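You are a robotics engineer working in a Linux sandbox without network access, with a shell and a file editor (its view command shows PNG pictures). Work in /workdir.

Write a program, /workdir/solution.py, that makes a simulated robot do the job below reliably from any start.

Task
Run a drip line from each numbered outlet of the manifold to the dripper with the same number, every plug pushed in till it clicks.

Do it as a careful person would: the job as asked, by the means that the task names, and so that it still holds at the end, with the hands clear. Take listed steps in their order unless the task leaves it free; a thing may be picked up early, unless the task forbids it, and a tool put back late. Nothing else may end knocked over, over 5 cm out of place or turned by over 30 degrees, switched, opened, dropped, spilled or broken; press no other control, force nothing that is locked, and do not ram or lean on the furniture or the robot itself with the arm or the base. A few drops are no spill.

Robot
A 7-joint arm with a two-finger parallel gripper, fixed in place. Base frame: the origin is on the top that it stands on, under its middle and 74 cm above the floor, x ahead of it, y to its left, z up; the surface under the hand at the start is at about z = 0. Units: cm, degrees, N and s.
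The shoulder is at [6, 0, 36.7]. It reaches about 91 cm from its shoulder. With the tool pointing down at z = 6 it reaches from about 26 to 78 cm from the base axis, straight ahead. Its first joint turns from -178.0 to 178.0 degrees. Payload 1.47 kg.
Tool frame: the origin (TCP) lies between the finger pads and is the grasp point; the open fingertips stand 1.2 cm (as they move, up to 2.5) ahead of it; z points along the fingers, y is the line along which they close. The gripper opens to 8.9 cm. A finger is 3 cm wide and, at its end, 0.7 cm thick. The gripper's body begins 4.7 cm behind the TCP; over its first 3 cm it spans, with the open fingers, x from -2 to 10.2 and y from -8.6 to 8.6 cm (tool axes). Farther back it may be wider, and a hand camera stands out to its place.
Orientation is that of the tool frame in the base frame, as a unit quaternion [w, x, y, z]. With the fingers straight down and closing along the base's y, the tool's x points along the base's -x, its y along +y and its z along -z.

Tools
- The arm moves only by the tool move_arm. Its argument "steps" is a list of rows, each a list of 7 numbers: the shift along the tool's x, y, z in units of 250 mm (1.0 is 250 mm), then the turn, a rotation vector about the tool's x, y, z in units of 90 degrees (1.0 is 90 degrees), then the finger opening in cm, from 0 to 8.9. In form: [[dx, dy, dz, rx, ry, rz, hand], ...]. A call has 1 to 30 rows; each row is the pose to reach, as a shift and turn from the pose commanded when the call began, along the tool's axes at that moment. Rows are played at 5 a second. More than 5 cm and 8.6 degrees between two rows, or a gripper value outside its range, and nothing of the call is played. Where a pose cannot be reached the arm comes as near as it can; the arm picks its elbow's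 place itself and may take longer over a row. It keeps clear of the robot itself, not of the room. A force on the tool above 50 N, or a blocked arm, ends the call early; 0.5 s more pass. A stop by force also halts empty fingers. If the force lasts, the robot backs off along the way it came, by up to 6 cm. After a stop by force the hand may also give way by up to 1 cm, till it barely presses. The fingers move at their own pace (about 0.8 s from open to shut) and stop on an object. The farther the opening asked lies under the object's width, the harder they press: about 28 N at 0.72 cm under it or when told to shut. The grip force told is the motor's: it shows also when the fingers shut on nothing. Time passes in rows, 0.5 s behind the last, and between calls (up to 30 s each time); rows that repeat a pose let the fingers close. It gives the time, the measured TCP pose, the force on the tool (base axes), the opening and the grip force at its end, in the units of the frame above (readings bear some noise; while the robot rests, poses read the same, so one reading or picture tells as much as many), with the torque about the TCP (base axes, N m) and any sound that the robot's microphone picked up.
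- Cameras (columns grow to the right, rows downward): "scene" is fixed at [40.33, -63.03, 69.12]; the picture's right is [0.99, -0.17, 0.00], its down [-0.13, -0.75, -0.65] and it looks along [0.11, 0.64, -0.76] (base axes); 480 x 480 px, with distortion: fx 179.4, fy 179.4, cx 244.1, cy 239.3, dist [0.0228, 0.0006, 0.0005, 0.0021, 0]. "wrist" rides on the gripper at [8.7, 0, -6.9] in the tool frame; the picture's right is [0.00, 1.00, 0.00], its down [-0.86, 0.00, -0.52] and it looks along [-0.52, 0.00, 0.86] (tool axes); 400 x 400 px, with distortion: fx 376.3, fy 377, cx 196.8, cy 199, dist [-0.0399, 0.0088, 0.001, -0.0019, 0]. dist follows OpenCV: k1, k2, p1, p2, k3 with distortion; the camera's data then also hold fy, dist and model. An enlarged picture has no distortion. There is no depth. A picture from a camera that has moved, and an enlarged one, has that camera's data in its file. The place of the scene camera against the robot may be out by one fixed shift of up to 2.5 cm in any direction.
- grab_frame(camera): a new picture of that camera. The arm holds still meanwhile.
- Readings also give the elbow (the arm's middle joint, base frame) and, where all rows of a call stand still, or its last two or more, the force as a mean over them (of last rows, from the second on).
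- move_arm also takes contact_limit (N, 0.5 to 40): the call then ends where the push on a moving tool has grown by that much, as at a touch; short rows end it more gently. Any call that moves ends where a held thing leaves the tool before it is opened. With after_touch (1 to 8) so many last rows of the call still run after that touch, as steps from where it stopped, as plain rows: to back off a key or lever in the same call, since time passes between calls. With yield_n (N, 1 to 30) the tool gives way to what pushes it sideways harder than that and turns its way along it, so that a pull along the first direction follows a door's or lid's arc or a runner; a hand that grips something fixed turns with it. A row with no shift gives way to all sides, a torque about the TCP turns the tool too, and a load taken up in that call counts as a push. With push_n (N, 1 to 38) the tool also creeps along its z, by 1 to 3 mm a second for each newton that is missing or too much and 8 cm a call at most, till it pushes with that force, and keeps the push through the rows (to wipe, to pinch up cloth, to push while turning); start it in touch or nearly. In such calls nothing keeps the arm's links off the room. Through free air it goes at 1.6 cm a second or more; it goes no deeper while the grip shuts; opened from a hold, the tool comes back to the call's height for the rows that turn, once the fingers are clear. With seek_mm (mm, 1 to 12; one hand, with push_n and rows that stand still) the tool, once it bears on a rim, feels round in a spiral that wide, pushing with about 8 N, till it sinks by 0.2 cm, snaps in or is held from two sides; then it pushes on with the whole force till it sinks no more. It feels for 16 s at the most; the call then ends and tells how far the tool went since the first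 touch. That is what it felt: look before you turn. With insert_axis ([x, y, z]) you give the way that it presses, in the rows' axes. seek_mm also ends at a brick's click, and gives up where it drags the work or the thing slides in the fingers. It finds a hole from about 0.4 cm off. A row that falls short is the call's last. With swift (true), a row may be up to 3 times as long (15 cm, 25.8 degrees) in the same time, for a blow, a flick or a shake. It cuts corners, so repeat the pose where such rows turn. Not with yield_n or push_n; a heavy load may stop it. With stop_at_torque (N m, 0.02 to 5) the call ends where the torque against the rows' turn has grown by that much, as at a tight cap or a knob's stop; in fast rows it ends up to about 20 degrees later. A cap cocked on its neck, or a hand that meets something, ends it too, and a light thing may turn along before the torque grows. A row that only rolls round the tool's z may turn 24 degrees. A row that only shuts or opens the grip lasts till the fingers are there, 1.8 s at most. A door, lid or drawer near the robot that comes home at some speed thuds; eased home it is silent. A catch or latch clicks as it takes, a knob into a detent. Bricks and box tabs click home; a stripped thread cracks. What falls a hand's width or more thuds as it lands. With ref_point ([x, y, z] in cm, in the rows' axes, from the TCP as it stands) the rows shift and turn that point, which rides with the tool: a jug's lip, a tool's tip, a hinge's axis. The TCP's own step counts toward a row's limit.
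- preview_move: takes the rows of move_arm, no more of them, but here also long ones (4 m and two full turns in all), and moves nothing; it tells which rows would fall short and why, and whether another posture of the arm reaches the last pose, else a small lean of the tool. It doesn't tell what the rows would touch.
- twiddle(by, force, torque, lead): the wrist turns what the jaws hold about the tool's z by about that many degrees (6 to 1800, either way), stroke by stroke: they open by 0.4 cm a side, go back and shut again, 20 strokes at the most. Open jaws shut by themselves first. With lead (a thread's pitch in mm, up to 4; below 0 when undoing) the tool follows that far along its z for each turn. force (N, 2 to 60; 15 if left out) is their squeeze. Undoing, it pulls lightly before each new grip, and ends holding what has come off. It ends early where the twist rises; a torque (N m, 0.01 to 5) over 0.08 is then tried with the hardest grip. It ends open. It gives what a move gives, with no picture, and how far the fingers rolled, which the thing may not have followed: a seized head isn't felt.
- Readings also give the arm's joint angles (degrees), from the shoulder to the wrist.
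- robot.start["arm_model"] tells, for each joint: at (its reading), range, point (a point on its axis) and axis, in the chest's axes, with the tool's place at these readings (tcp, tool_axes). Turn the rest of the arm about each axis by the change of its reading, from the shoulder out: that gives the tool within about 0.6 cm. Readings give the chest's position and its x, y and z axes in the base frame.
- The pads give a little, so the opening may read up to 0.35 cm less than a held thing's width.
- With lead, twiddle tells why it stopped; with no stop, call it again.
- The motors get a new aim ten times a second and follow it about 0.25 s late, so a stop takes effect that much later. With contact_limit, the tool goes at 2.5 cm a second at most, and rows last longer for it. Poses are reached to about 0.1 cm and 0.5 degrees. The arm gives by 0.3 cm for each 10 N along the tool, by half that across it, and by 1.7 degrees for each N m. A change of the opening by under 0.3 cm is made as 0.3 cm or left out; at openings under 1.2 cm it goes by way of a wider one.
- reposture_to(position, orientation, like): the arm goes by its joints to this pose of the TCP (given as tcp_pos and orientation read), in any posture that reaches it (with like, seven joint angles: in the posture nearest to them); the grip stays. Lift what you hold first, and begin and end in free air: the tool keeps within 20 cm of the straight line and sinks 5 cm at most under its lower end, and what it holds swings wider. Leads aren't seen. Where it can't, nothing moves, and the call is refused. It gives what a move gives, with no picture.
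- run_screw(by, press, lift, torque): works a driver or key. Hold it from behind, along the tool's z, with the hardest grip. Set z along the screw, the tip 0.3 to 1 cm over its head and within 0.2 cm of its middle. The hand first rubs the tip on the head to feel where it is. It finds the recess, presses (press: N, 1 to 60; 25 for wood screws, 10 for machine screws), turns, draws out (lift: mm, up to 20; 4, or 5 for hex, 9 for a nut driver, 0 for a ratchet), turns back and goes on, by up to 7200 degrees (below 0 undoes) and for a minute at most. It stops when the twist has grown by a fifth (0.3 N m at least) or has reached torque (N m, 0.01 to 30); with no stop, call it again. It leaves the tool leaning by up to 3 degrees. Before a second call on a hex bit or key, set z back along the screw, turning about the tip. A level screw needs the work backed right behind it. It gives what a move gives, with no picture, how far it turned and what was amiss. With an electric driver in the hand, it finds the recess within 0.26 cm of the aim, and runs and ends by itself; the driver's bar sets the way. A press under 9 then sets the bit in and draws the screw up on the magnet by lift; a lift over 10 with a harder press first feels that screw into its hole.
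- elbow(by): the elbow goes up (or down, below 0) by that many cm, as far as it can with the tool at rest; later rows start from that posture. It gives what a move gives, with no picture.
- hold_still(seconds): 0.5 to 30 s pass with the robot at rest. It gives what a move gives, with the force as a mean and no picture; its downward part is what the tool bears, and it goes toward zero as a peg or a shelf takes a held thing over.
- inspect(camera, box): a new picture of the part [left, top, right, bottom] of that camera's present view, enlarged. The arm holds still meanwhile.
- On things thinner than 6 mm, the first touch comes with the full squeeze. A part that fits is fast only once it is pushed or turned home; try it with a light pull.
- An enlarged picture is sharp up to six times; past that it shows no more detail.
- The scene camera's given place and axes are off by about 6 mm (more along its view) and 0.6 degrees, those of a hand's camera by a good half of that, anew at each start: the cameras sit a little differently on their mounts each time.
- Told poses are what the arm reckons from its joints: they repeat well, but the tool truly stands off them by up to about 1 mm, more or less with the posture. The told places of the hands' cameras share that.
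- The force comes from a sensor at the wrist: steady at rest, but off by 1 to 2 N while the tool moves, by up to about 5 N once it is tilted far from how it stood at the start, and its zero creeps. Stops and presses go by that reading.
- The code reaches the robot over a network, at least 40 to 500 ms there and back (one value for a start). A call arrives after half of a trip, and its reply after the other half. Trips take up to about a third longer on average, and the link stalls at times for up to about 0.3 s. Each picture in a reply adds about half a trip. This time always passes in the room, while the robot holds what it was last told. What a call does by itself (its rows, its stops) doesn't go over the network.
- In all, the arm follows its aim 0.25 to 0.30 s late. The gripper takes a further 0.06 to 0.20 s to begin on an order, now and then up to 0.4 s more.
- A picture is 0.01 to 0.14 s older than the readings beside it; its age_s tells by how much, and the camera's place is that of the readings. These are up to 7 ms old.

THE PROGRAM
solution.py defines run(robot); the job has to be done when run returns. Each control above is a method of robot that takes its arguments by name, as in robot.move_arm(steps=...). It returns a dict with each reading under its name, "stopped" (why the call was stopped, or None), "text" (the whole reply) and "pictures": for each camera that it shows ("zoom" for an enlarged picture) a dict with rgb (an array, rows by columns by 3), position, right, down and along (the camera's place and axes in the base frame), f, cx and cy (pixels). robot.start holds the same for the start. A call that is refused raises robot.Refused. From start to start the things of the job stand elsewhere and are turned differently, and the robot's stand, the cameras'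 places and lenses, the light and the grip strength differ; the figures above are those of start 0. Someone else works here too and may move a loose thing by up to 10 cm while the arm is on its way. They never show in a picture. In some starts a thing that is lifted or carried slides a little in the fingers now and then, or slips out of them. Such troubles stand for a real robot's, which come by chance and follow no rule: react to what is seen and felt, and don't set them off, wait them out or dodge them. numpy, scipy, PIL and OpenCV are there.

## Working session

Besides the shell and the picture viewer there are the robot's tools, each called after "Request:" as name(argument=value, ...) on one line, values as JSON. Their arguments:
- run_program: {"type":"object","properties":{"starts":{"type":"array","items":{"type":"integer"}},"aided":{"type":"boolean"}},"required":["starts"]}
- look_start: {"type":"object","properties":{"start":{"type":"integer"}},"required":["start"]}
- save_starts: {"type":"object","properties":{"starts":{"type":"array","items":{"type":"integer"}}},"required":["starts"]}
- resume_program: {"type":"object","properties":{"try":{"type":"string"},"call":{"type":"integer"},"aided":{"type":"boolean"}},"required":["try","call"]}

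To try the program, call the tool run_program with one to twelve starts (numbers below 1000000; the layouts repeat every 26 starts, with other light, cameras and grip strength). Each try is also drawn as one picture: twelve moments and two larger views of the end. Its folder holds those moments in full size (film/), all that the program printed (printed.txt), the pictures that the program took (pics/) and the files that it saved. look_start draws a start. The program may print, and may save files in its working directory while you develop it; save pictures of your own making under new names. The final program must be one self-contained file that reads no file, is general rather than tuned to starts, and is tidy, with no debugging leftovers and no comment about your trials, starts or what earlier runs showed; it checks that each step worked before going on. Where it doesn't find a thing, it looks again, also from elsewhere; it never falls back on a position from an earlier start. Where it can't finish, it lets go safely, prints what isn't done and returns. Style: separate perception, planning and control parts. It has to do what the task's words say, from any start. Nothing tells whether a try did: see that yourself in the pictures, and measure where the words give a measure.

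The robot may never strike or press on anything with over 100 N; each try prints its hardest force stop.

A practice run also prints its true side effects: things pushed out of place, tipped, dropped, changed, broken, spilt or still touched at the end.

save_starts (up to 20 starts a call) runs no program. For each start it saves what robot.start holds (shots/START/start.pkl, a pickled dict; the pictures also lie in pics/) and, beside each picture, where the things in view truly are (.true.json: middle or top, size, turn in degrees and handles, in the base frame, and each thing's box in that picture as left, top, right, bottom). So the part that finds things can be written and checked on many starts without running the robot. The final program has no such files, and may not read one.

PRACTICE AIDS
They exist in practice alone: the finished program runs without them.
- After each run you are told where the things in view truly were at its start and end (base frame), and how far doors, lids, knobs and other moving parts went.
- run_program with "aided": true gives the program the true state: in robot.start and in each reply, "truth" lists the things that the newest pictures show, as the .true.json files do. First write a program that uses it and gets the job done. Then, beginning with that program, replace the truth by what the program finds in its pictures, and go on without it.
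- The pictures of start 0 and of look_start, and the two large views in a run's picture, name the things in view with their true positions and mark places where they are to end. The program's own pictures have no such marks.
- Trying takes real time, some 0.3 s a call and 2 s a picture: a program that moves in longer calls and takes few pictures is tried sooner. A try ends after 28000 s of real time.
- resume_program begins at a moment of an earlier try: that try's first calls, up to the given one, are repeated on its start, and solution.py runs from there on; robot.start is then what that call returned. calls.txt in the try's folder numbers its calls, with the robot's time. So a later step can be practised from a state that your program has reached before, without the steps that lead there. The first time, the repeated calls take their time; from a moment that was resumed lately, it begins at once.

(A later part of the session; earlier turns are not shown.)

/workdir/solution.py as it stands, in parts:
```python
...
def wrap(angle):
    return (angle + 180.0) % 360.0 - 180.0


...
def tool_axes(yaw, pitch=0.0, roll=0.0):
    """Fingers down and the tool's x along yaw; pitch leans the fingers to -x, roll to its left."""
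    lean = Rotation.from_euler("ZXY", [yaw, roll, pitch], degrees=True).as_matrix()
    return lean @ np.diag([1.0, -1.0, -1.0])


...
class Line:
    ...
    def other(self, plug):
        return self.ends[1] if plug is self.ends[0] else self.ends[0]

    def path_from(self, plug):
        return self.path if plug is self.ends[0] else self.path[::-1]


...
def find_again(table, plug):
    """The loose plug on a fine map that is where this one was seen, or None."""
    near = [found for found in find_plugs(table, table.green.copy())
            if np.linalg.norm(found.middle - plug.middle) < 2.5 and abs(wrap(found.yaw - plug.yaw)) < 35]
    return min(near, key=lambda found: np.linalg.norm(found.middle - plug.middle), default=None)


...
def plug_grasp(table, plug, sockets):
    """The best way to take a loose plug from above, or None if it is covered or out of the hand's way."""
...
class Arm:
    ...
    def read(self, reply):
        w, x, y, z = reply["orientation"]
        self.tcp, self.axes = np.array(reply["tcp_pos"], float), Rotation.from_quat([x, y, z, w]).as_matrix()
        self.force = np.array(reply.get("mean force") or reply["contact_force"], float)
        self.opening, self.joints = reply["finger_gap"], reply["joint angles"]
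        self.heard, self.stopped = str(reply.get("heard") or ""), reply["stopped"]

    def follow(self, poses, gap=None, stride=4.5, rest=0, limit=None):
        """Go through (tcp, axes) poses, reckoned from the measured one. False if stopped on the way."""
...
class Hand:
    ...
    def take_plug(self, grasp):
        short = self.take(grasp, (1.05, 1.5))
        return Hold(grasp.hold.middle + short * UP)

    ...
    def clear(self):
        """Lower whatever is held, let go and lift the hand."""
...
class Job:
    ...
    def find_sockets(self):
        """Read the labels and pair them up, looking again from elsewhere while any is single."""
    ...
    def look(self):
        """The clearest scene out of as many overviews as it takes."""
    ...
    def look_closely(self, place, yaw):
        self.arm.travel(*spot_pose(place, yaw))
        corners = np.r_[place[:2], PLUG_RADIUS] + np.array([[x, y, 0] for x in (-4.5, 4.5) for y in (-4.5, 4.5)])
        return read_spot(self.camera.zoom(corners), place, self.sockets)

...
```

```bash
cd /workdir && cat src/g_control.py src/h_job.py; cat dev.py build.sh ed.py so.sh
```

```text
# ======================================================================================
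# Control: the arm and its camera
# ======================================================================================

class Setback(Exception):
    """A step didn't work out. The hand is cleared and the table is looked at afresh."""


class Arm:
    """Moves in the base frame, and the latest readings."""

    def __init__(self, robot):
        self.robot, self.gap = robot, WIDE_OPEN
        self.read(robot.start)

    def read(self, reply):
        w, x, y, z = reply["orientation"]
        self.tcp, self.axes = np.array(reply["tcp_pos"], float), Rotation.from_quat([x, y, z, w]).as_matrix()
        self.force = np.array(reply.get("mean force") or reply["contact_force"], float)
        self.opening, self.joints = reply["finger_gap"], reply["joint angles"]
        self.heard, self.stopped = str(reply.get("heard") or ""), reply["stopped"]

    def follow(self, poses, gap=None, stride=4.5, rest=0, limit=None):
        """Go through (tcp, axes) poses, reckoned from the measured one. False if stopped on the way."""
        self.gap = self.gap if gap is None else gap
        way = [(self.tcp, self.axes)]
        for tcp, axes in poses:
            start, turned = way[-1]
            turn = turn_vector(axes @ turned.T)
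            count = max(1, int(np.ceil(max(np.linalg.norm(tcp - start) / stride, np.linalg.norm(turn) / 8))))
            way += [(start + (tcp - start) * k / count, turn_matrix(turn * k / count) @ turned) for k in range(1, count + 1)]
        way += [way[-1]] * rest
        options = {} if limit is None else {"contact_limit": limit}
        for first in range(0, len(way) - 1, 30):
            start, turned = way[first]
            rows = [[*((tcp - start) @ turned / 25), *(turn_vector(turned.T @ axes) / 90), self.gap]
                    for tcp, axes in way[first + 1:first + 31]]
            self.read(self.robot.move_arm(steps=np.array(rows).tolist(), **options))
            if self.stopped:
                return False
        return True

    def shift(self, move, turn=(0.0, 0.0, 0.0), **options):
        return self.follow([(self.tcp + move, turn_matrix(turn) @ self.axes)], **options)

    def settle(self, tcp, axes, limit=None):
        """Correct what is left of the way to a pose. False if it isn't reached."""
        for _ in range(3):
            if np.linalg.norm(tcp - self.tcp) < 0.11 and np.linalg.norm(turn_vector(axes @ self.axes.T)) < 0.6:
                break
            if not self.follow([(tcp, axes)], rest=1, limit=limit):
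                return False
        return np.linalg.norm(tcp - self.tcp) < 0.3

    def set_gap(self, gap):
        self.shift(np.zeros(3), gap=gap)

    def fly(self, tcp, axes, gap=None):
        """Take the empty hand straight through free air."""
        if not self.follow([(tcp, axes)], gap, rest=1):
            raise Setback("the arm was stopped in free air")

    def travel(self, tcp, axes, gap=WIDE_OPEN):
        """Take the empty hand over everything to a pose, in the plain posture: elbow up, arm in one plane."""
        if self.tcp[2] < FREE_HEIGHT - 1 or self.gap != gap:
            self.fly(np.r_[self.tcp[:2], max(self.tcp[2], FREE_HEIGHT)], self.axes, gap)
        high, bearing = np.r_[tcp[:2], max(tcp[2], FREE_HEIGHT)], yaw_of(tcp - SHOULDER)
        try:
            self.read(self.robot.reposture_to(
                position=high.tolist(), orientation=np.roll(Rotation.from_matrix(axes).as_quat(), 1).tolist(),
                like=[bearing, 10, 0, 120, 0, 40, bearing - yaw_of(axes[:, 0])]))
        except self.robot.Refused:
            self.fly(high, axes)
        if np.linalg.norm(tcp - self.tcp) > 0.2:
            self.fly(tcp, axes)


class Camera:
    """The hand camera."""

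    def __init__(self, robot, arm):
        self.robot, self.arm, self.mount = robot, arm, np.zeros(3)

    def picture(self):
        return self.robot.grab_frame(camera="wrist")["pictures"]["wrist"]

    def view(self):
        return View(self.picture(), self.mount)

    def zoom(self, points):
        """An enlarged view that just holds these points, as far as they are in sight."""
        axes = self.arm.axes @ CAMERA_AXES
        told = dict(self.robot.start["pictures"]["wrist"], position=self.arm.tcp + self.arm.axes @ CAMERA_PLACE,
                    right=axes[:, 0], down=axes[:, 1], along=axes[:, 2])
        pixels, size = View(told, self.mount).project(points), len(told["rgb"])
        side = int(np.clip(np.ptp(pixels, axis=0).max(), 70, size))
        left, top = np.clip((pixels.min(0) + pixels.max(0) - side) / 2, 0, size - side).astype(int).tolist()
        reply = self.robot.inspect(camera="wrist", box=[left, top, left + side, top + side])
        return View(reply["pictures"]["zoom"], self.mount)

    def between_fingers(self):
        """The held plug and what is just ahead of it."""
        return self.zoom(self.arm.tcp + np.array([[2.8, 0, GRIP_DEPTH], [-8.5, 0, GRIP_DEPTH]]) @ self.arm.axes.T)


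# ======================================================================================
# Control: handling plugs and tubes
# ======================================================================================

TOUCH_LIMIT = 8.0       # stops the hand on its way down
TUG_LIMIT = 7.0         # stops a carry when the line catches
PUSH_LIMIT = 34.0       # about where a plug slides in the fingers
SEAT_GAP = 2.1


class Hand:
    """Skills. Each checks its outcome and raises Setback where it fails."""

    def __init__(self, arm, camera, sockets):
        self.arm, self.camera, self.sockets = arm, camera, sockets

    def take(self, grasp, widths):
        """Come down on a grasp and close; widths is the range that the opening then has to lie in."""
        arm = self.arm
        above = grasp.tcp + [0, 0, CARRY_HEIGHT - 1.0 - grasp.tcp[2]]
        if not (arm.follow([(above + 2 * UP, grasp.axes), (above, grasp.axes)], grasp.gap, rest=1) and arm.settle(above, grasp.axes)):
            raise Setback("the hand didn't get over its grip")
        arm.follow([(grasp.tcp, grasp.axes)], stride=0.5, rest=1, limit=TOUCH_LIMIT)
        short = arm.tcp[2] - grasp.tcp[2]
        if short > 0.62:
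            raise Setback("the fingers met something on their way down")
        arm.set_gap(0.0)
        if not widths[0] < arm.opening < widths[1]:
            raise Setback(f"the fingers closed to {arm.opening} cm, which isn't what was to be taken")
        return short if short > 0.15 else 0.0

    def take_plug(self, grasp):
        short = self.take(grasp, (1.05, 1.5))
        return Hold(grasp.hold.middle + short * UP)

    def carry(self, poses, stride=4.5):
        if not self.arm.follow(poses, stride=stride, rest=1, limit=TUG_LIMIT):
            raise Setback(f"the carry ended early ({self.arm.stopped})")

    def bring(self, taken, socket):
        """Carry the held plug over the other lines and lower it in front of a socket."""
        arm = self.arm
        tcp, axes = entry_pose(socket, taken, 1.2)
        over = np.r_[tcp[:2], CARRY_HEIGHT]
        lifted = np.r_[arm.tcp[:2], CARRY_HEIGHT]
        backed = lifted + socket.normal * max(0.0, (over - lifted) @ socket.normal + 2)
        self.carry([(lifted, arm.axes), (backed, arm.axes), (over + 2 * socket.normal, axes), (over, axes), (tcp, axes)])
        if arm.opening < 1.05:
            raise Setback("the plug slipped out of the fingers")

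    def enter(self, taken, socket):
        """Put the held plug's tip into the hole. Gives the force reading of the free hand."""
        arm = self.arm
        view = self.camera.between_fingers()
        hold, hole = measure_hold(view, taken), find_hole(view, socket)
        if hole is not None:
            socket.hole = hole
        for _ in range(4):
            if hold is None or not fit_to_enter(hold):
                raise Setback("the plug doesn't sit well in the fingers")
            tcp, axes = entry_pose(socket, hold, 0.35)
            tcp, turn = tcp - view.tcp, turn_vector(axes @ view.tool.T)
            if view.from_tool(hold.tip) @ socket.normal < socket.out(0.3) @ socket.normal:
                arm.shift(0.8 * socket.normal, stride=0.4)
                tcp -= 0.8 * socket.normal
            arm.shift(tcp, turn, stride=0.4, rest=2)
            idle = arm.force
            for step in (0.45, 0.25, 0.25, 0.25, 0.25, 0.3, 0.3):
                arm.shift(-step * socket.normal, stride=0.25, rest=2)
                if (arm.force - idle) @ socket.normal > 2.5:
                    break
            view = self.camera.between_fingers()
            miss = tip_miss(view, hold, socket)
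            if miss is not None and miss < 0.18:
                return idle
            hold = measure_hold(view, taken, touching=socket)
        raise Setback("the plug didn't find its hole")

    def drive(self, socket, idle, way):
        """Push (way -1) or pull (way 1) along the socket's axis, giving way to side loads.

        The arm bends under the load, so each step also turns the hand back to how it stood.
        Ends with the load taken off. True if a click was heard.
        """
        arm = self.arm
        start, axes = arm.tcp, arm.axes
        moved, turned, clicked = np.zeros(3), np.zeros(3), False
        for _ in range(20):
            load = arm.force - idle
            aside = load - (load @ socket.normal) * socket.normal
            move, turn = 0.25 * way * socket.normal + 0.017 * aside, 0.8 * turn_vector(axes @ arm.axes.T)
            arm.shift(move, turn, stride=0.3, rest=2)
            moved, turned, gone = moved + move, turned + turn, arm.tcp - start
            clicked = "snap" in arm.heard or "click" in arm.heard
            depth = way * gone @ socket.normal
            strayed = np.linalg.norm(gone - way * depth * socket.normal) > 0.55
            if (clicked and way < 0) or arm.stopped or strayed or depth > 1.9 or np.linalg.norm(arm.force - idle) > PUSH_LIMIT:
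                break
        if not arm.stopped:
            arm.shift(gone - moved, turn_vector(arm.axes @ axes.T) - turned, stride=0.5, rest=1)
        return clicked

    def push_home(self, socket, idle):
        """Push the entered plug until it clicks, let go and look how it sits."""
        socket.filled = True
        heard = self.drive(socket, idle, -1)
        self.arm.set_gap(SEAT_GAP)
        depth = seat_depth(self.camera.between_fingers(), socket)
        socket.pushes += 1
        if depth is None:
            socket.clicked = heard
        else:
            socket.clicked = (heard or socket.pushes > 1) and depth < SEATED_DEPTH + (0.5 if heard else 0.3)
        self.rise()

    def grip_in_socket(self, socket):
        """Take hold of a plug that sticks in a socket. Gives the force reading of the free hand."""
        arm, axes = self.arm, socket_axes(socket)
        tcp = socket.out(SEATED_DEPTH + (1.0 if socket.clicked else 1.5)) - GRIP_DEPTH * axes[:, 2]
        above = tcp - 5 * axes[:, 2]
        arm.travel(above + 4 * UP, axes, SEAT_GAP + 0.3)
        if not (arm.follow([(above, axes)], rest=1) and arm.settle(above, axes)
                and arm.follow([(tcp, axes)], stride=0.5, rest=2, limit=TOUCH_LIMIT)):
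            raise Setback("the hand didn't get round the plug in the socket")
        idle = arm.force
        arm.set_gap(0.0)
        if not 1.05 < arm.opening < 1.5:
            socket.pushes += 1
            raise Setback("the fingers didn't get the plug in the socket")
        return idle

    def unplug(self, socket):
        self.drive(socket, self.grip_in_socket(socket), 1)
        if self.arm.opening < 1.05 or (self.arm.tcp - socket.hole) @ socket.normal < SEATED_DEPTH + 2.3:
            raise Setback("the plug didn't come out")
        socket.empty()
        self.lay_down(socket.out(11.0)[:2])

    def drag(self, grasp, drag):
        arm = self.arm
        self.take(grasp, (0.25, 0.8))
        yaw = yaw_of(grasp.axes[:, 0])
        tcp, axes = tube_pose(drag.place + drag.move, yaw + drag.turn, 0.5)
        if axes[:, 0] @ heading(yaw + drag.turn) < 0:
            axes = axes @ turn_matrix([0, 0, 180])
        self.carry([(arm.tcp + drag.lift * UP, arm.axes), (tcp + (drag.lift - 0.5) * UP, axes)])
        self.clear()

    @property
    def holding(self):
        return self.arm.gap == 0 and self.arm.opening > 0.2

    def lay_down(self, place):
        """Take what is held to a place, as far as its line allows, and leave it there."""
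        arm = self.arm
        away = arm.tcp + 1.5 * arm.axes[:, 0]
        arm.follow([(away, arm.axes), (np.r_[away[:2], CARRY_HEIGHT], arm.axes), (np.r_[place, CARRY_HEIGHT], arm.axes)], limit=TUG_LIMIT)
        self.clear()

    def rise(self):
        """Lift the open hand straight off what is between its fingers."""
        arm = self.arm
        if arm.tcp[2] < CARRY_HEIGHT:
            off = arm.tcp - 3 * arm.axes[:, 2] + [0.2, 0, 0]
            arm.follow([(off, arm.axes), (np.r_[off[:2], max(off[2], CARRY_HEIGHT + 1)], arm.axes)], stride=1.5)

    def clear(self):
        """Lower whatever is held, let go and lift the hand."""
        arm = self.arm
        if self.holding and arm.tcp[2] > 3.4:
            arm.follow([(np.r_[arm.tcp[:2], 3.1], arm.axes)], stride=0.5, limit=0.6 * TOUCH_LIMIT)
        if arm.gap == 0:
            arm.set_gap(RELEASE_GAP if hand_fits(arm.tcp, arm.axes, RELEASE_GAP, self.sockets) else SEAT_GAP)
        self.rise()

# ======================================================================================
# The job
# ======================================================================================

MOST_STEPS = 45


class Job:
    def __init__(self, robot):
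        self.robot = robot
        self.arm = Arm(robot)
        self.camera = Camera(robot, self.arm)
        self.sockets, self.pairs, self.single = [], [], []
        self.hand = Hand(self.arm, self.camera, self.sockets)
        self.setbacks = Setbacks()
        self.newest = []        # sockets in the order in which they were filled
        self.checked = False

    # ---- looking ---------------------------------------------------------------------

    def scan_labels(self, depth, distance, elevation):
        """Pictures along the row of sockets, from the middle out to where the labels end."""
        pictures, seen = [], []
        for way in (1, -1):
            for y in np.arange(6.0, 80.0, 12.0) * way:
                self.arm.fly(*front_pose(np.array([depth, y, 7.0]), distance, elevation), WIDE_OPEN)
                pictures.append(self.camera.picture())
                seen += [label.place[1] for label in find_labels(View(pictures[-1], self.camera.mount))]
                if seen and way * y > max(way * place for place in seen) + 5 and abs(y) > 6:
                    break
        return pictures

    def calibrate(self, y):
        """Find where the camera truly sits by looking at the fingertips over the bare table."""
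        views = []
        for x, aside in ((56, 0), (60, 4), (53, -5), (63, -2), (58, 8)):
            self.arm.fly(*camera_pose(np.array([x, y + aside, 45.0]), tool_axes(0, -CAMERA_TILT)), MARK_GAP)
            views.append(self.camera.view())
            error = mount_from_fingers(views) if len(views) > 2 else None
            if error is not None:
                self.camera.mount = self.camera.mount + error
                return

    def find_sockets(self):
        """Read the labels and pair them up, looking again from elsewhere while any is single."""
        self.arm.travel(*front_pose(np.array([32.0, 6.0, 7.0]), 45, 55))
        pictures = []
        for attempt, scan in enumerate(((32, 30, 43), (28, 36, 50), (40, 30, 48))):
            pictures += self.scan_labels(*scan)
            if attempt == 0:
                places = [label.place[1] for picture in pictures for label in find_labels(View(picture, 0))]
                self.calibrate(np.median(places) if places else 0.0)
            sockets = locate_sockets([label for picture in pictures for label in find_labels(View(picture, self.camera.mount))])
            self.pairs = pair_sockets(sockets)
            self.sockets[:] = [socket for pair in self.pairs for socket in pair]
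            self.single = [socket for socket in sockets if socket not in self.sockets]
            if self.pairs and not self.single:
                return

    def overview(self, shift):
        """Look over the table in three pictures from one place."""
        poses = overview_poses(self.sockets, np.array(shift))
        if self.arm.tcp[1] < poses[1][0][1]:
            poses.reverse()
        self.arm.travel(*poses[0])
        views = []
        for tcp, axes in poses:
            if views:
                self.arm.fly(tcp, axes)
            corners = CAMERA_PLACE + 40 * np.array([[-0.38, -0.36, 1], [0.38, 0.4, 1]]) @ CAMERA_AXES.T
            views.append(self.camera.view() if len(views) == 1 else self.camera.zoom(tcp + corners @ axes.T))
        return read_scene(views, self.sockets, self.pairs)

    def doubts(self, scene):
        """What speaks against acting on this scene, as a number; 0 if nothing does."""
        unseen = sum(socket.filled and scene.plug_in(socket) is None for socket in self.sockets)
        unsure = sum(max(0.0, 1 - scene.certainty(scene.plug_in(socket)) / 3) for socket in open_ends(self.sockets, self.pairs))
        return 4 * unseen + 3 * len(unproven(scene, self.pairs)) + 2 * unsure + (not scene.lines)

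    def look(self):
        """The clearest scene out of as many overviews as it takes."""
        scenes = []
        for shift in ((0, 0, 0), (5, 10, -2), (3, -10, 2)):
            scenes.append(self.overview(shift))
            if self.doubts(scenes[-1]) == 0:
                break
        return min(scenes, key=self.doubts)

    def look_closely(self, place, yaw):
        self.arm.travel(*spot_pose(place, yaw))
        corners = np.r_[place[:2], PLUG_RADIUS] + np.array([[x, y, 0] for x in (-4.5, 4.5) for y in (-4.5, 4.5)])
        return read_spot(self.camera.zoom(corners), place, self.sockets)

    def holds_plug(self, socket):
        table = self.look_closely(socket.out(3.0), 0.0)
        return find_seated_plug(table, table.green, socket) is not None

    # ---- acting ----------------------------------------------------------------------

    def transfer(self, scene, transfer, grasp):
        socket = transfer.socket
        try:
            taken = self.hand.take_plug(grasp)
            self.hand.bring(taken, socket)
            idle = self.hand.enter(taken, socket)
        except Setback:
            self.setbacks.add(transfer.plug.middle)
            if self.hand.holding and self.arm.tcp[2] > 4:
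                self.hand.lay_down(resting_place(scene, transfer, self.arm.tcp, yaw_of(self.arm.axes[:, 0]), self.sockets))
            raise
        self.newest.append(socket)
        self.hand.push_home(socket, idle)

    def finish_plug(self, socket):
        """See to a plug that hasn't clicked: push it again or, after some tries, take it out."""
        if not self.holds_plug(socket):
            socket.empty()
        elif socket.pushes % 4 == 3:
            self.hand.unplug(socket)
        else:
            self.hand.push_home(socket, self.hand.grip_in_socket(socket))

    def free_plug(self, scene, transfer):
        """Draw a plug that can't be taken where it lies into the open by its tube."""
        for _ in range(3):
            drag = plan_drag(scene, transfer, self.sockets, self.setbacks)
            if drag is None:
                break
            self.setbacks.add(drag.place)
            grasp = tube_grasp(self.look_closely(drag.place, wrap(2 * drag.yaw) / 2), drag.place, drag.yaw, self.sockets)
            if grasp is not None and grasp.blocked < 0.3:
                return self.hand.drag(grasp, drag)
        raise Setback("no place was found to take the line")

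    def advance(self, scene):
        """Plug in one more end, or else make that possible."""
        transfers = plan_transfers(scene, self.sockets, self.pairs, self.setbacks)
        if not transfers:
            raise Setback("no line was found to go on with")
        for transfer in transfers[:3]:
            if self.setbacks.near(transfer.plug.middle) > 1 or plug_grasp(scene.table, transfer.plug, self.sockets) is None:
                continue
            table = self.look_closely(transfer.plug.middle, transfer.plug.yaw)
            plug = find_again(table, transfer.plug)
            if plug is None:
                self.setbacks.add(transfer.plug.middle)
                raise Setback("the plug isn't where it was")
            grasp = plug_grasp(table, plug, self.sockets)
            if grasp is not None:
                return self.transfer(scene, transfer, grasp)
        return self.free_plug(scene, transfers[0])

    def step(self):
        """Do the next thing. False once a look shows that nothing is left."""
        for socket in self.sockets:
            if socket.filled and not socket.clicked:
                self.finish_plug(socket)
                return True
        scene = self.look()
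        for socket in self.sockets:
            if socket.filled and scene.plug_in(socket) is None and not self.holds_plug(socket):
                socket.empty()
                return True
        wrong = misrouted(scene, self.pairs)
        if wrong:
            self.hand.unplug(max(wrong[0], key=lambda socket: len(self.newest) - self.newest[::-1].index(socket)))
        elif all(socket.clicked for socket in self.sockets):
            return False
        else:
            self.advance(scene)
        return True

    def run(self):
        self.find_sockets()
        for _ in range(MOST_STEPS if self.pairs else 0):
            try:
                if not self.step():
                    self.checked = True
                    break
            except Setback as setback:
                print(f"Setback: {setback}.")
                self.hand.clear()

    def report(self):
        for a, b in self.pairs:
            print(f"The line with the {a.colour} number is", "done." if a.clicked and b.clicked else "NOT done.")
        for socket in self.single:
            print(f"NOT done: no partner was found for the socket with the {socket.colour} number.")
        if not self.checked:
            print("NOT done: no last look showed all lines in place.")


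def run(robot):
    job = Job(robot)
    job.run()
    job.report()


# ---------------- development wrapper ----------------
import pickle, sys, time, traceback
np.set_printoptions(precision=2, suppress=True, linewidth=200)
class Rec:
    def __init__(s, robot):
        s._r = robot; s.start = robot.start; s.Refused = robot.Refused; s.log = [('start', {}, robot.start)]; s.t = 0
    def __getattr__(s, name):
        def call(**kw):
            try: r = getattr(s._r, name)(**kw)
            except s.Refused as e: print('   [%d] REFUSED' % len(s.log), name, e); s.log.append(('refused', kw, {})); raise
            s.log.append((name, kw, r)); s.t = r.get('time_s', s.t)
            if r.get('stopped'): print('   [%d] STOP %s' % (len(s.log) - 1, r['stopped'][:45]), r.get('tcp_pos'), r.get('contact_force'))
            if r.get('heard'): print('   [%d] heard' % (len(s.log) - 1), r['heard'], r.get('contact_force'))
            return r
        return call
def spy(owner, name, show):
    f = getattr(owner, name) if owner else globals()[name]
    def g(*a, **k):
        r = f(*a, **k)
        try: print('   [%d] %s' % (len(REC.log) - 1, name), show(r, *a))
        except Exception as e: print('spy', name, e)
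        return r
    setattr(owner, name, g) if owner else globals().__setitem__(name, g)
def install_spies():
    spy(None, 'mount_from_fingers', lambda r, *a: r)
    spy(None, 'locate_sockets', lambda r, *a: (''.join(s.colour[0] for s in r), np.array([s.hole[1] for s in r]), r[0].hole))
    spy(None, 'read_scene', lambda r, v, so, pa: ('t=%d' % REC.t, len(r.plugs), [round(l.cost, 1) for l in r.lines], [round(float(r.certainty(p)), 1) for p in r.plugs if p.socket]))
    spy(None, 'find_again', lambda r, *a: r and (r.middle, round(float(r.yaw)), round(r.cover, 2), r.middle - a[1].middle))
    spy(None, 'plan_drag', lambda r, *a: r)
    spy(None, 'tube_grasp', lambda r, *a: r and (r.tcp, r.blocked))
    spy(None, 'measure_hold', lambda r, v, t, *a: r and (r.middle, r.middle - t.middle, round(r.dip, 1)))
    spy(None, 'find_hole', lambda r, v, s: r if r is None else (s.colour, r, r - s.hole))
    spy(None, 'tip_miss', lambda r, *a: r and round(r, 2))
    spy(None, 'seat_depth', lambda r, *a: r and round(r, 2))
    spy(Job, 'holds_plug', lambda r, j, s: (s.colour, s.hole[1], r))
    spy(None, 'resting_place', lambda r, *a: r)
    spy(Hand, 'take', lambda r, h, g, w: (g.tcp, g.gap, round(g.blocked, 2), 'short', round(float(r), 2), h.arm.opening))
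run_plain = run
MOST_STEPS = 20
def run(robot):
    global REC
    REC = Rec(robot); out = sys.stdout; sys.stdout = open('out.txt', 'w', buffering=1); install_spies(); t = time.process_time()
    try: run_plain(REC)
    except Exception: print(traceback.format_exc())
    finally:
        print('cpu %.0f calls %d' % (time.process_time() - t, len(REC.log)))
        pickle.dump(REC.log, open('log.pkl', 'wb')); sys.stdout = out
        T = open('out.txt').read()
        print('done', T.count('is done'), 'setbacks', T.count('Setback:'), 'drags', T.count('] tube_grasp'), 'EXC' if 'Traceback' in T else '')
#!/bin/bash
cd /workdir; cat src/[a-y]_*.py > sol.py
python3 -c "import sol" || exit 1
if [ "$1" = final ]; then cp sol.py solution.py; elif [ "$1" = dev ]; then cat sol.py dev.py > solution.py; fi
def sub(path, old, new):
    path = 'src/' + path
    s = open(path).read(); assert s.count(old) == 1, (path, old[:60], s.count(old)); open(path, 'w').write(s.replace(old, new))
def between(path, start, end, new):
    path = 'src/' + path
    s = open(path).read(); a = s.index(start); b = len(s) if end is None else s.index(end, a)
    open(path, 'w').write(s[:a] + new + s[b:])
#!/bin/bash
# compact view of out.txt
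sed -e 's/array(//g; s/np.float64(//g; s/)//g; s/  */ /g; s/stopped in row/row/; s/the force on the tool changed.*as as/F/; s/: the force on the tool chang[a-z ]*/ /' runs/$1/out.txt | grep -v "is done" | cut -c1-${2:-150}
```

View /workdir/start0/pics/000_scene.png

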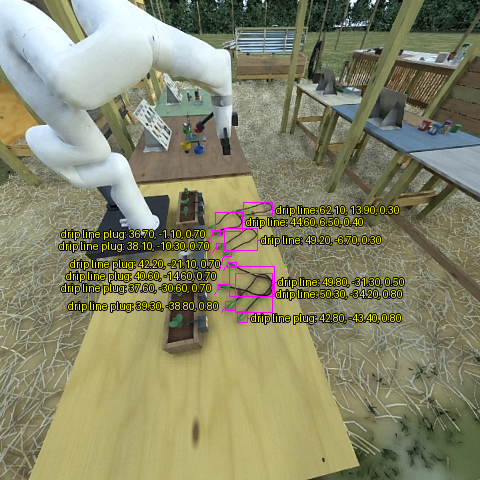

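```bash
cd /workdir && ls v | tail -40; cat rp.py rs.py lg.py mont.py; ./so.sh 016_start1 | head -120
```

```text
a.png
sc.png
import pickle, sys, numpy as np, cv2
import sol
from sol import *
from mont import mont
np.set_printoptions(precision=2, suppress=True, linewidth=200)
class Log:
    def __init__(s, d):
        s.d = d; s.log = pickle.load(open(f'runs/{d}/log.pkl', 'rb'))
        import re
        T = open(f'runs/{d}/out.txt').read()
        m = re.findall(r'\[(\d+)\] mount_from_fingers \[(.*)\]', T)
        s.mount = np.array([float(x) for x in m[-1][1].split()]) if m else np.zeros(3)
        n = int(re.findall(r'\[(\d+)\] locate_sockets', T)[-1])
        pics = [r['pictures']['wrist'] for name, kw, r in s.log[1:n + 1] if name == 'grab_frame']
        so = locate_sockets([l for p in pics for l in find_labels(View(p, s.mount))])
        s.pairs = pair_sockets(so); s.sockets = [k for p in s.pairs for k in p]
    def view(s, i):
        p = s.log[i][2]['pictures']; return View(p.get('zoom') or p['wrist'], s.mount)
    def pics(s, upto, n):
        return [i for i in range(1, upto + 1) if s.log[i][0] in ('grab_frame', 'inspect')][-n:]
    def truth(s, upto, n=3):
        out = {}
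        for i in s.pics(upto, n):
            for t in s.log[i][2].get('truth', []):
                if 'plug' in t['name']: out[tuple(np.round(t['centre'], 0))] = t
        return list(out.values())
    def set_filled(s, upto):
        tr = s.truth(upto)
        for k in s.sockets:
            k.filled = k.clicked = any(np.linalg.norm(np.array(t['centre']) - k.out(1.1)) < 0.9 for t in tr)
    def scene(s, upto, n=3):
        s.set_filled(upto)
        s.views = [s.view(i) for i in s.pics(upto, n)]
        return read_scene(s.views, s.sockets, s.pairs)
def ortho(table, views):
    x = table.low[0] + np.arange(table.green.shape[0]) * table.step; y = table.low[1] + np.arange(table.green.shape[1]) * table.step
    grid = np.stack(np.broadcast_arrays(x[:, None], y[None, :], PLUG_RADIUS), -1)
    m = np.array([v.margin(grid) for v in views]); im = np.array([v.sample(grid) for v in views])
    return np.clip(np.take_along_axis(im, m.argmax(0)[None, ..., None], 0)[0] * (m.max(0) > 0)[..., None], 0, 255).astype(np.uint8).copy()
def layers(table):
    return (np.clip(np.stack([1 - table.tube - table.green, 1 - table.tube, 1 - table.tube - table.green], -1), 0, 1) * (0.6 + 0.4 * table.open[..., None]) * 255).astype(np.uint8).copy()
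def draw(table, im, plugs=(), lines=()):
    c = lambda p: tuple(np.rint(table.cell(p)).astype(int).tolist())
    cols = [(255, 0, 0), (0, 0, 255), (255, 0, 255), (255, 128, 0), (0, 200, 200), (128, 0, 255)]
    for l, col in zip(lines, cols): cv2.polylines(im, [np.rint(table.cell(l.path)).astype(np.int32)], False, col, 1)
    for p in plugs: cv2.line(im, c(p.along(-2.3)), c(p.along(2.3)), (255, 0, 0), 1); cv2.circle(im, c(p.along(2.3)), 2, (255, 0, 0), -1)
    return im
def show(L, sc, out=None):
    im = np.vstack([ortho(sc.table, L.views), draw(sc.table, layers(sc.table), sc.plugs, sc.lines)])
    if out: cv2.imwrite(out, im[..., ::-1])
    return im
if __name__ == '__main__':
    L = Log(sys.argv[1]); ims = []
    for a in sys.argv[2:]:
        sc = L.scene(int(a)); ims.append(show(L, sc))
        print(a, [(p.middle.round(1).tolist(), round(p.yaw), round(p.cover, 2), p.socket is not None) for p in sc.plugs], [round(l.cost, 1) for l in sc.lines])
    cv2.imwrite('v/sc.png', np.hstack(ims)[..., ::-1])
from rp import *
ims=[]
for a in sys.argv[1:]:
    d,i=a.split(':'); L=Log(d); sc=L.scene(int(i)); im=show(L,sc)[:, 110:-110]; h=len(im)//2
    ims.append(np.hstack([im[:h-60],im[h:-60]]))
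    print(a, [(p.middle.round(1).tolist(), round(p.yaw), round(p.cover, 2), int(p.socket is not None)) for p in sc.plugs], [(sc.plugs.index(l.ends[0]),sc.plugs.index(l.ends[1]),round(l.cost, 1)) for l in sc.lines])
w=min(i.shape[1] for i in ims)
cv2.imwrite('v/sc.png', np.vstack([i[:,:w] for i in ims])[..., ::-1])
import pickle,sys,numpy as np
from scipy.spatial.transform import Rotation as R
np.set_printoptions(precision=1,suppress=True,linewidth=200)
l=pickle.load(open(f'runs/{sys.argv[1]}/log.pkl','rb'))
for i in range(int(sys.argv[2]),int(sys.argv[3])+1):
    n,kw,r=l[i]
    if 'tcp_pos' in r:
        w,x,y,z=r['orientation']; A=R.from_quat([x,y,z,w]).as_matrix()
        print(i,n[:4],len(kw.get('steps',[])),r['time_s'],r['tcp_pos'],'yaw %.0f'%np.degrees(np.arctan2(A[1,0],A[0,0])),A[:,2],'F',r['contact_force'],'gap',r['finger_gap'],'J',np.round(r['joint angles']).astype(int),(r['stopped'] or '')[:200 if 'blocked' in (r['stopped'] or '') else 30],r.get('heard',''))
    else: print(i,n)
import sys,cv2,glob,numpy as np
def mont(ims,out,cols=4,rot=False,size=None):
    ims=[i[::-1,::-1] if rot else i for i in ims]
    if size: ims=[cv2.resize(i,(size,size),interpolation=cv2.INTER_CUBIC) for i in ims]
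    h=max(i.shape[0] for i in ims); w=max(i.shape[1] for i in ims)
    rows=(len(ims)+cols-1)//cols
    g=np.zeros((rows*h,cols*w,3),np.uint8)
    for k,i in enumerate(ims):
        g[k//cols*h:k//cols*h+i.shape[0],k%cols*w:k%cols*w+i.shape[1]]=i
    cv2.imwrite(out,g[...,::-1])
if __name__=='__main__':
    import argparse
    p=argparse.ArgumentParser(); p.add_argument('files',nargs='+'); p.add_argument('-o',default='v/a.png'); p.add_argument('-c',type=int,default=4); p.add_argument('-r',action='store_true'); p.add_argument('-s',type=int)
    a=p.parse_args()
    ims=[]
    for f in a.files:
        i=np.ascontiguousarray(cv2.imread(f)[...,::-1])
        if a.r: i=np.ascontiguousarray(i[::-1,::-1])
        cv2.putText(i,f.split('/')[-1][:-4],(3,12),0,0.4,(255,0,255),1); ims.append(i)
    mont(ims,a.o,a.c,False,a.s)
 [25] mount_from_fingers [-0.04 -0.02 0.35]
 [25] locate_sockets ('ywrybwgrbg', [-49.97, -39.95, -29.18, -24.59, -19.99, -15.37, -10.78, 0.02, 8.03, 16.02], [ 31.69, -49.97, 4.56]
 [32] read_scene ('t=43', 10, [3.1, 4.6, 3.5, 6.9, 4.6], []
 [34] find_again ([ 42.25, -45.35], -12, 0.89, [0.04, 0.12]
 [37] take ([ 43.23, -45.56, 2.7 ], 2.3, 0.0, 'short', 0.0, 1.19
 [39] measure_hold ([-1.1 , 0.01, 1.91], [-0.1 , 0.01, -0.09], 0.1
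 [39] find_hole ('yellow', [ 31.69, -50. , 4.56], [ 0. , -0.02, 0. ]
 [43] tip_miss 0.05
 [49] heard snap [11.3, -1.5, -1.3]
 [52] seat_depth 1.33
 [60] read_scene ('t=94', 10, [4.2, 4.3, 8.0, 3.4, 4.8], [22.4]
 [62] find_again ([ 42.9 , -40.61], -36, 0.95, [0.13, 0.38]
 [65] take ([ 43.87, -41.32, 2.7 ], 2.3, 0.01, 'short', 0.0, 1.19
 [67] measure_hold ([-1.25, 0.02, 1.42], [-0.05, 0.02, -0.58], 1.7
 [67] find_hole ('yellow', [ 31.67, -24.61, 4.6 ], [-0.02, -0.03, 0.04]
 [71] tip_miss 0.04
 [75] heard snap [11.8, -0.1, -0.8]
 [78] seat_depth 1.51
 [86] read_scene ('t=147', 10, [7.3, 4.1, 3.2, 7.3, 4.0], [6.8, 6.8]
 [88] find_again ([ 35.47, -42.74], 27, 0.9, [0.13, 0.21]
 [91] take ([ 36.55, -42.2 , 2.7 ], 2.3, 0.0, 'short', 0.0, 1.19
 [93] measure_hold ([-1.29, 0.02, 1.94], [-0.09, 0.02, -0.06], -0.2
 [93] find_hole ('white', [ 31.7 , -40. , 4.54], [ 0.01, -0.05, -0.02]
 [98] tip_miss 0.1
 [103] heard snap [11.4, -0.5, -1.9]
 [106] seat_depth 1.25
 [114] read_scene ('t=199', 10, [8.3, 6.2, 4.3, 6.6, 4.1], [5.4, 5.4, 5.4]
 [114] plan_drag Drag(place=[ 37.31, -36.48], yaw=26.607797568236155, move=[6.55, 2.46], turn=0.0, lift=6.0, cost=8.030000000000001
 [116] tube_grasp ([ 38.09, -36.26, 2.59], 0.0
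 [119] take ([ 38.09, -36.26, 2.59], 1.6, 0.0, 'short', 0.0, 0.51
 [130] read_scene ('t=235', 10, [9.5, 4.8, 4.2, 7.3, 4.8], [10.7, 10.7, 10.7]
 [132] find_again ([ 37.15, -29.98], -34, 0.91, [0.06, 0.01]
 [135] take ([ 37.98, -30.53, 2.7 ], 2.3, 0.0, 'short', 0.0, 1.24
 [137] measure_hold ([-1.04, 0.01, 1.95], [-0.04, 0.01, -0.05], 0.6
 [137] find_hole ('white', [ 31.69, -15.37, 4.56], [-0., 0., 0.]
 [141] tip_miss 0.08
 [146] heard snap [8.9, -1.9, -4.3]
 [149] seat_depth 1.27
 [157] read_scene ('t=289', 10, [12.4, 7.0, 4.3, 7.1, 5.3], [4.9, 4.9, 9.3, 9.3]
 [159] find_again ([ 37.5 , -22.56], 28, 0.91, [0.07, 0.04]
 [161] STOP row 14: the force on the tool chan [38.71, -21.99, 3.48] [-1.1, 0.9, 3.3]
Setback: the fingers met something on their way down.
 [169] read_scene ('t=313', 10, [11.2, 6.7, 7.7, 4.2, 4.9], [6.0, 6.0, 10.2, 10.2]
 [171] find_again ([ 39.83, -26.92], 27, 0.91, [0.15, 0.16]
 [173] STOP row 13: the force on the tool chan [40.62, -26.37, 4.06] [-2.6, 1.1, 3.5]
Setback: the fingers met something on their way down.
 [181] read_scene ('t=337', 10, [11.4, 7.0, 4.2, 7.7, 5.2], [7.5, 7.5, 13.0, 13.0]
 [183] find_again ([49.68, 1.22], -27, 0.91, [ 0.01, -0.03]
 [187] take ([50.98, 0.57, 2.7 ], 1.9, 0.01, 'short', 0.0, 1.19
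 [189] measure_hold ([-1.53, 0. , 1.81], [-0.08, 0. , -0.19], -5.5
 [189] find_hole ('red', [ 31.69, -29.21, 4.56], [ 0. , -0.02, 0. ]
 [194] tip_miss 0.05
 [199] heard snap [12.2, -0.5, -3.2]
 [202] seat_depth 1.3
 [210] read_scene ('t=401', 10, [8.8, 13.2, 7.4, 5.5, 3.3], [2.0, 4.4, 4.4, 11.9, 11.9]
 [216] read_scene ('t=412', 10, [7.6, 14.9, 7.9, 4.9, 4.2], [1.6, 3.6, 3.6, 9.9, 9.9]
 [222] read_scene ('t=425', 10, [11.1, 8.7, 6.4, 3.6], [0.0, 5.1, 5.1, 2.0, 2.0]
 [224] find_again ([ 41.67, -15.42], -48, 0.92, [ 0. , -0.06]
 [227] take ([ 42.33, -16.17, 2.7 ], 2.3, 0.0, 'short', 0.0, 1.35
 [229] measure_hold ([-1.07, -0.01, 1.87], [-0.07, -0.01, -0.13], 3.9
 [229] find_hole ('red', [31.71, -0. , 4.54], [ 0.01, -0.03, -0.02]
 [233] tip_miss 0.08
 [242] heard snap [19.7, -2.4, -3.5]
 [245] seat_depth 1.16
 [253] read_scene ('t=488', 10, [14.4, 13.5, 7.2, 3.6], [1.5, 5.2, 1.5, 5.2, 7.9, 7.9]
 [259] read_scene ('t=502', 10, [12.3, 7.2, 4.3, 4.8], [0.0, 0.0, 4.8, 4.8, 2.3, 2.3]
 [265] read_scene ('t=516', 9, [5.1, 9.9, 9.2, 6.9], [0.0, 23.3, 3.5, 3.5, 7.7, 7.7]
 [265] plan_drag Drag(place=[45.47, -7.06], yaw=3.5423151690816015, move=[11.92, -1.39], turn=0.0, lift=1.0, cost=8.6
 [267] tube_grasp ([45.46, -6.91, 2.59], 0.0
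 [271] take ([45.46, -6.91, 2.59], 1.6, 0.0, 'short', 0.0, 0.51
 [282] read_scene ('t=554', 10, [14.7, 13.8, 7.6, 3.4], [1.5, 3.2, 1.5, 3.2, 7.4, 7.4]
 [288] read_scene ('t=565', 10, [12.8, 7.3, 5.2, 3.5], [0.0, 0.0, 4.1, 4.1, 2.1, 2.1]
 [294] read_scene ('t=579', 10, [12.7, 12.0, 8.7, 6.4, 3.2], [2.3, 2.3, 2.3, 2.3, 10.6, 10.6]
 [296] find_again ([43.75, -6.6 ], 5, 0.83, [0.19, 0.01]
 [299] take ([45.19, -6.47, 2.7 ], 2.3, 0.01, 'short', 0.0, 1.19
 [301] measure_hold ([-1.47, 0.03, 1.94], [-0.02, 0.03, -0.06], 2.3
 [301] find_hole ('blue', [ 31.67, -19.99, 4.6 ], [-0.02, -0. , 0.04]
 [305] tip_miss 0.07
 [310] heard snap [12.7, 1.6, -2.0]
 [313] seat_depth 1.25
 [321] read_scene ('t=635', 10, [7.5, 11.7, 5.7, 4.8], [9.7, 9.7, 1.8, 0.0, 0.0, 7.5, 7.5]
 [327] read_scene ('t=648', 10, [8.5, 11.8, 13.4, 6.9, 5.3], [11.2, 11.2, 3.2, 3.2, 3.2, 9.3, 9.3]
 [329] find_again ([42.29, -4.59], -55, 0.91, [ 0.01, -0.04]
 [332] take ([42.86, -5.41, 2.7 ], 2.3, 0.0, 'short', 0.0, 1.27
 [334] measure_hold ([-1.02, -0.01, 1.97], [-0.02, -0.01, -0.03], 0.9
 [334] find_hole ('blue', [31.7 , 8.03, 4.56], [-0., 0., 0.]
 [338] tip_miss 0.11
 [344] heard snap [12.1, -0.2, -1.1]
 [347] seat_depth 1.16
 [355] read_scene ('t=706', 10, [7.8, 9.4, 11.8, 5.6, 5.3], [11.6, 11.6, 12.0, 12.0, 7.5, 7.5, 14.0, 14.0]
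 [355] plan_drag Drag(place=[ 44.8 , -18.22], yaw=28.503831032207298, move=[10.69, 5.45], turn=0.0, lift=1.0, cost=6.0
 [357] tube_grasp ([ 45.5 , -17.84, 2.59], 0.0
 [359] STOP row 14: the force on the tool chan [45.56, -17.93, 3.18] [-1.8, 1.4, 3.1]
 [360] take ([ 45.5 , -17.84, 2.59], 1.6, 0.0, 'short', 0.59, 0.49
 [361] STOP row 2 [47.19, -17.18, 3.96] [-4.4, -0.8, 1.4]
Setback: the carry ended early (row 2: Fked; the commanded pose now lies on the row's line, as far along as the tool got.
 [362] STOP row 2 [47.06, -17.19, 3.4] [-4.4, 0.0, 3.4]
 [371] read_scene ('t=740', 10, [14.6, 14.7, 9.1, 6.5, 5.3], [1.0, 1.0, 7.3, 7.3, 1.0, 1.0, 7.3, 7.3]
 [377] read_scene ('t=754', 10, [10.2, 12.2, 13.9, 8.1, 4.8], [9.4, 9.4, 8.5, 8.5, 5.1, 5.1, 10.3, 10.3]
 [377] plan_drag Drag(place=[ 46.49, -17.53], yaw=31.714875379962944, move=[13.56, 6.42], turn=0.0, lift=1.0, cost=7.35
 [379] tube_grasp ([ 47.17, -17.11, 2.59], 0.6700000000000002
 [379] plan_drag Drag(place=[ 48.28, -16.18], yaw=39.217967401488316, move=[10.85, 5.13], turn=0.0, lift=1.0, cost=9.100000000000001
 [381] tube_grasp ([ 47.66, -16.68, 2.59], 0.0
 [384] take ([ 47.66, -16.68, 2.59], 1.6, 0.0, 'short', 0.0, 0.51
 [395] read_scene ('t=797', 10, [7.9, 7.5, 9.0, 5.2, 6.5], [13.9, 13.9, 14.2, 14.2, 12.4, 12.4, 14.7, 14.7]
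 [397] find_again ([ 48.47, -18.31], 31, 0.91, [0.02, 0.03]
 [400] take ([ 49.32, -17.79, 2.7 ], 2.3, 0.0, 'short', 0.0, 1.19
 [402] measure_hold ([-1.1 , 0.01, 1.94], [-0.1 , 0.01, -0.06], -0.2
 [402] find_hole ('green', [31.7 , 16.02, 4.56], [-0., 0., 0.]
 [406] tip_miss 0.09
 [411] heard snap [8.5, -1.5, -2.6]
 [414] seat_depth 1.19
 [422] read_scene ('t=860', 10, [7.2, 7.4, 9.4, 3.7, 4.9], [14.8, 14.8, 13.9, 13.9, 11.7, 11.7, 22.3, 13.9, 13.9]
 [422] plan_drag Drag(place=[46.15, 4.6 ], yaw=56.068896599017854, move=[3.56, 6.03], turn=0.0, lift=1.0, cost=2.95
 [424] tube_grasp ([46.15, 4.6 , 2.59], 0.0
 [427] take ([46.15, 4.6 , 2.59], 1.6, 0.0, 'short', 0.0, 0.49
 [438] read_scene ('t=892', 10, [7.4, 8.0, 8.1, 3.9, 5.0], [15.1, 15.1, 13.9, 13.9, 12.8, 12.8, 23.1, 13.9, 13.9]
 [440] find_again ([46.56, 2.86], 71, 0.9, [ 0.03, -0.01]
 [443] take ([46.88, 3.81, 2.7 ], 2.3, 0.0, 'short', 0.0, 1.27
 [445] measure_hold ([-1.09, 0.02, 1.91], [-0.09, 0.02, -0.09], -1.3
```

```bash
cd /workdir && python3 rs.py 016_start1:32 016_start1:157 016_start1:355 | cut -c1-300
```

```text
016_start1:32 [([43.2, -40.5], -12, 0.96, 0), ([32.8, 2.6], -7, 0.94, 0), ([49.7, 1.3], -27, 0.93, 0), ([33.3, -38.6], 26, 0.93, 0), ([32.2, -2.4], -7, 0.93, 0), ([39.8, -27.0], 28, 0.9, 0), ([35.4, -43.1], 27, 0.9, 0), ([42.2, -45.5], -12, 0.89, 0), ([37.4, -22.6], 28, 0.89, 0), ([52.0, 5.7], -27, 
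016_start1:157 [([31.3, -52.8], 3, 0.91, 1), ([31.4, -25.3], 4, 0.92, 1), ([31.4, -42.0], 1, 0.94, 1), ([31.4, -15.4], -2, 0.91, 1), ([32.2, -2.4], -7, 0.93, 0), ([32.7, 2.6], -7, 0.93, 0), ([49.7, 1.3], -27, 0.93, 0), ([39.8, -27.0], 27, 0.89, 0), ([51.9, 5.7], -27, 0.88, 0), ([37.4, -22.6], 27, 0.
016_start1:355 [([31.4, -30.2], 2, 0.91, 1), ([31.4, 1.4], -1, 0.94, 1), ([31.4, -20.2], 2, 0.92, 1), ([31.3, 10.1], -3, 0.94, 1), ([31.4, -52.8], 1, 0.92, 1), ([31.4, -25.3], 3, 0.93, 1), ([31.4, -42.0], 1, 0.93, 1), ([31.4, -15.4], -2, 0.92, 1), ([36.2, -23.1], 27, 0.93, 0), ([38.9, -27.7], 27, 0.
```

View /workdir/v/sc.png

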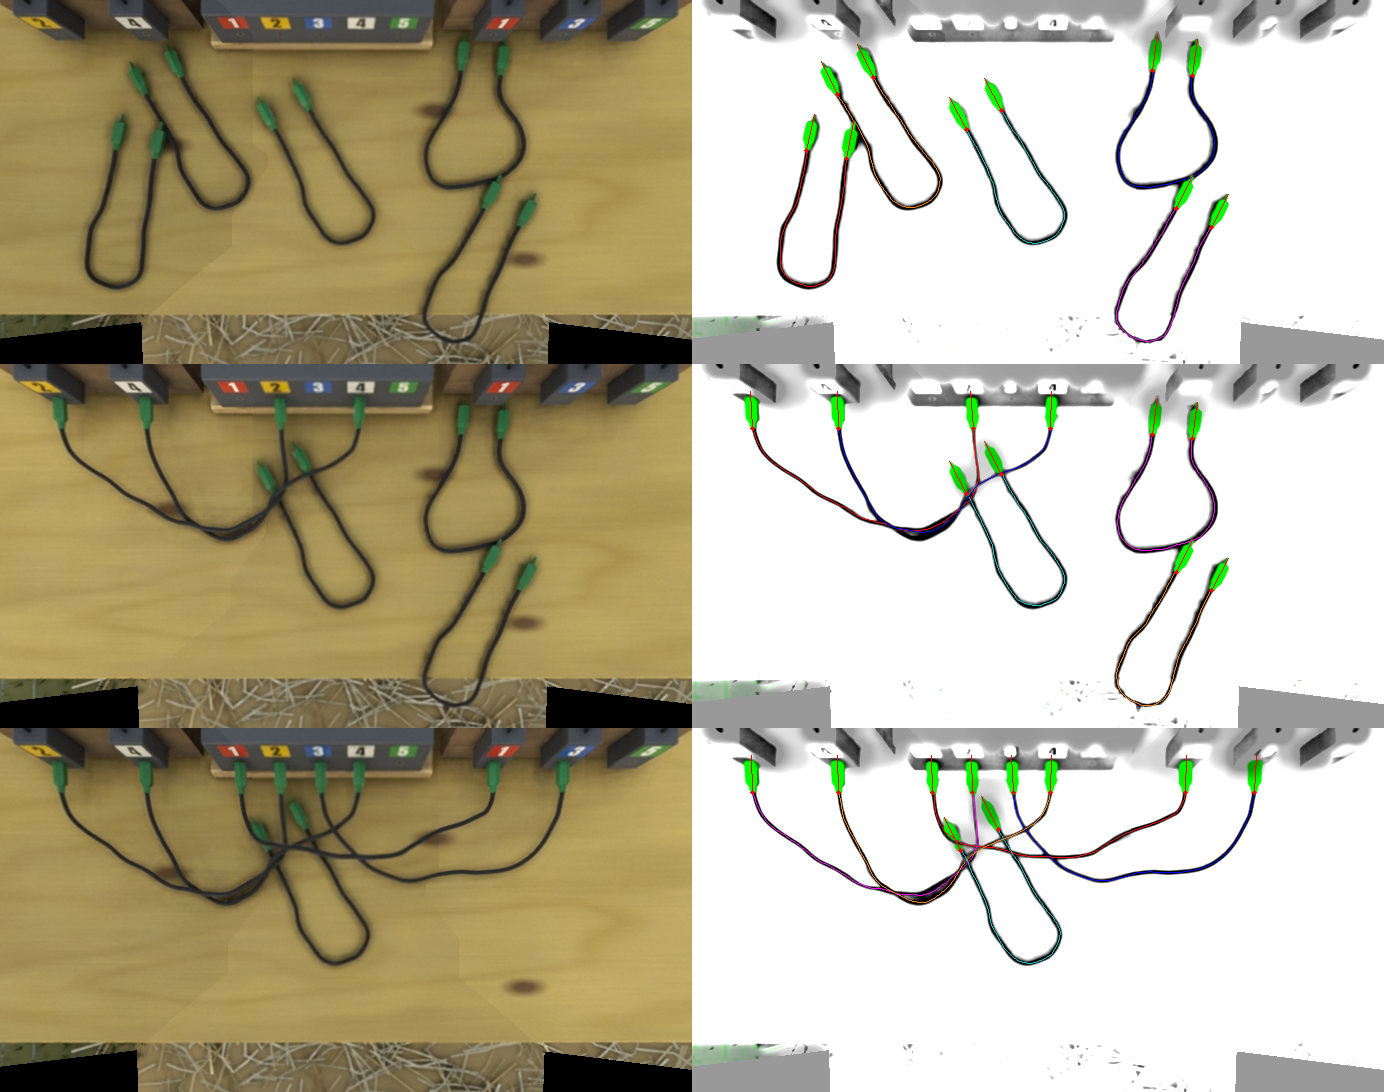

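```bash
cd /workdir && cat > exp_hang.py <<'EOF'

def side_of(line, plug):
    path = line.path_from(plug)
    d = np.diff(path, axis=0)
    return -np.sign(np.sum(wrap(np.diff(np.degrees(np.arctan2(d[:, 1], d[:, 0])))))) * -1

def run_plain(robot):
    job = Job(robot); job.find_sockets(); arm, hand = job.arm, job.hand
    ys = np.array([s.hole[1] for s in job.sockets]); way = 1 if abs(ys.max()) < abs(ys.min()) else -1
    end = ys.max() if way > 0 else ys.min()
    def snap(tag):
        r = robot.grab_frame(camera='scene')
        pl = sorted([t for t in r['truth'] if 'plug' in t['name']], key=lambda t: np.linalg.norm(np.array(t['centre'])[:2] - arm.tcp[:2]) - 3 * t['centre'][2])
        print(tag, len(REC.log) - 1, 'tcp', arm.tcp, [(np.round(np.array(t['centre']) - [arm.tcp[0], arm.tcp[1], 0], 1).tolist(), t.get('yaw'), t.get('tilt')) for t in pl[:3]])
    for k in range(2):
        scene = job.look()
        opts = [(p, l) for l in scene.lines for p in l.ends if plug_grasp(scene.table, p, job.sockets) is not None and way * (p.middle[1] - end) < 0 and side_of(l, p) == (way if k == 0 else -way)]
        p, l = max(opts, key=lambda o: way * o[0].middle[1])
        side = side_of(l, p)
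        print('plug', p.middle, p.yaw, 'mate', l.other(p).middle, 'side', side)
        table = job.look_closely(p.middle, p.yaw); plug = find_again(table, p); g = plug_grasp(table, plug, job.sockets)
        hand.take_plug(g)
        for z in (12, 20, 28, 36, 42):
            arm.follow([(np.r_[arm.tcp[:2], z], arm.axes)], rest=2, stride=3); snap('lift')
        tgt = np.array([42.0, end + way * (6 + 16 * k)])
        arm.follow([(np.r_[tgt + [4, side * 16], 42], tool_axes(0))], rest=8, stride=3); snap('hang')
        r = robot.inspect(camera='scene', box=[150, 40, 390, 280] if way > 0 else [130, 100, 430, 400])
        for s, z in ((1, 32), (0.8, 24), (0.5, 16), (0.2, 9), (0, 3.1)):
            arm.follow([(np.r_[tgt + s * np.array([4, side * 16]), z], tool_axes(0))], rest=2, stride=2); snap('down')
        hand.clear(); snap('left')
    job.look()
EOF
./build.sh dev && python3 - <<'EOF'
s=open('/workdir/solution.py').read()
open('/workdir/solution.py','w').write(s+open('/workdir/exp_hang.py').read())
EOF
```

```text
(no output)
```

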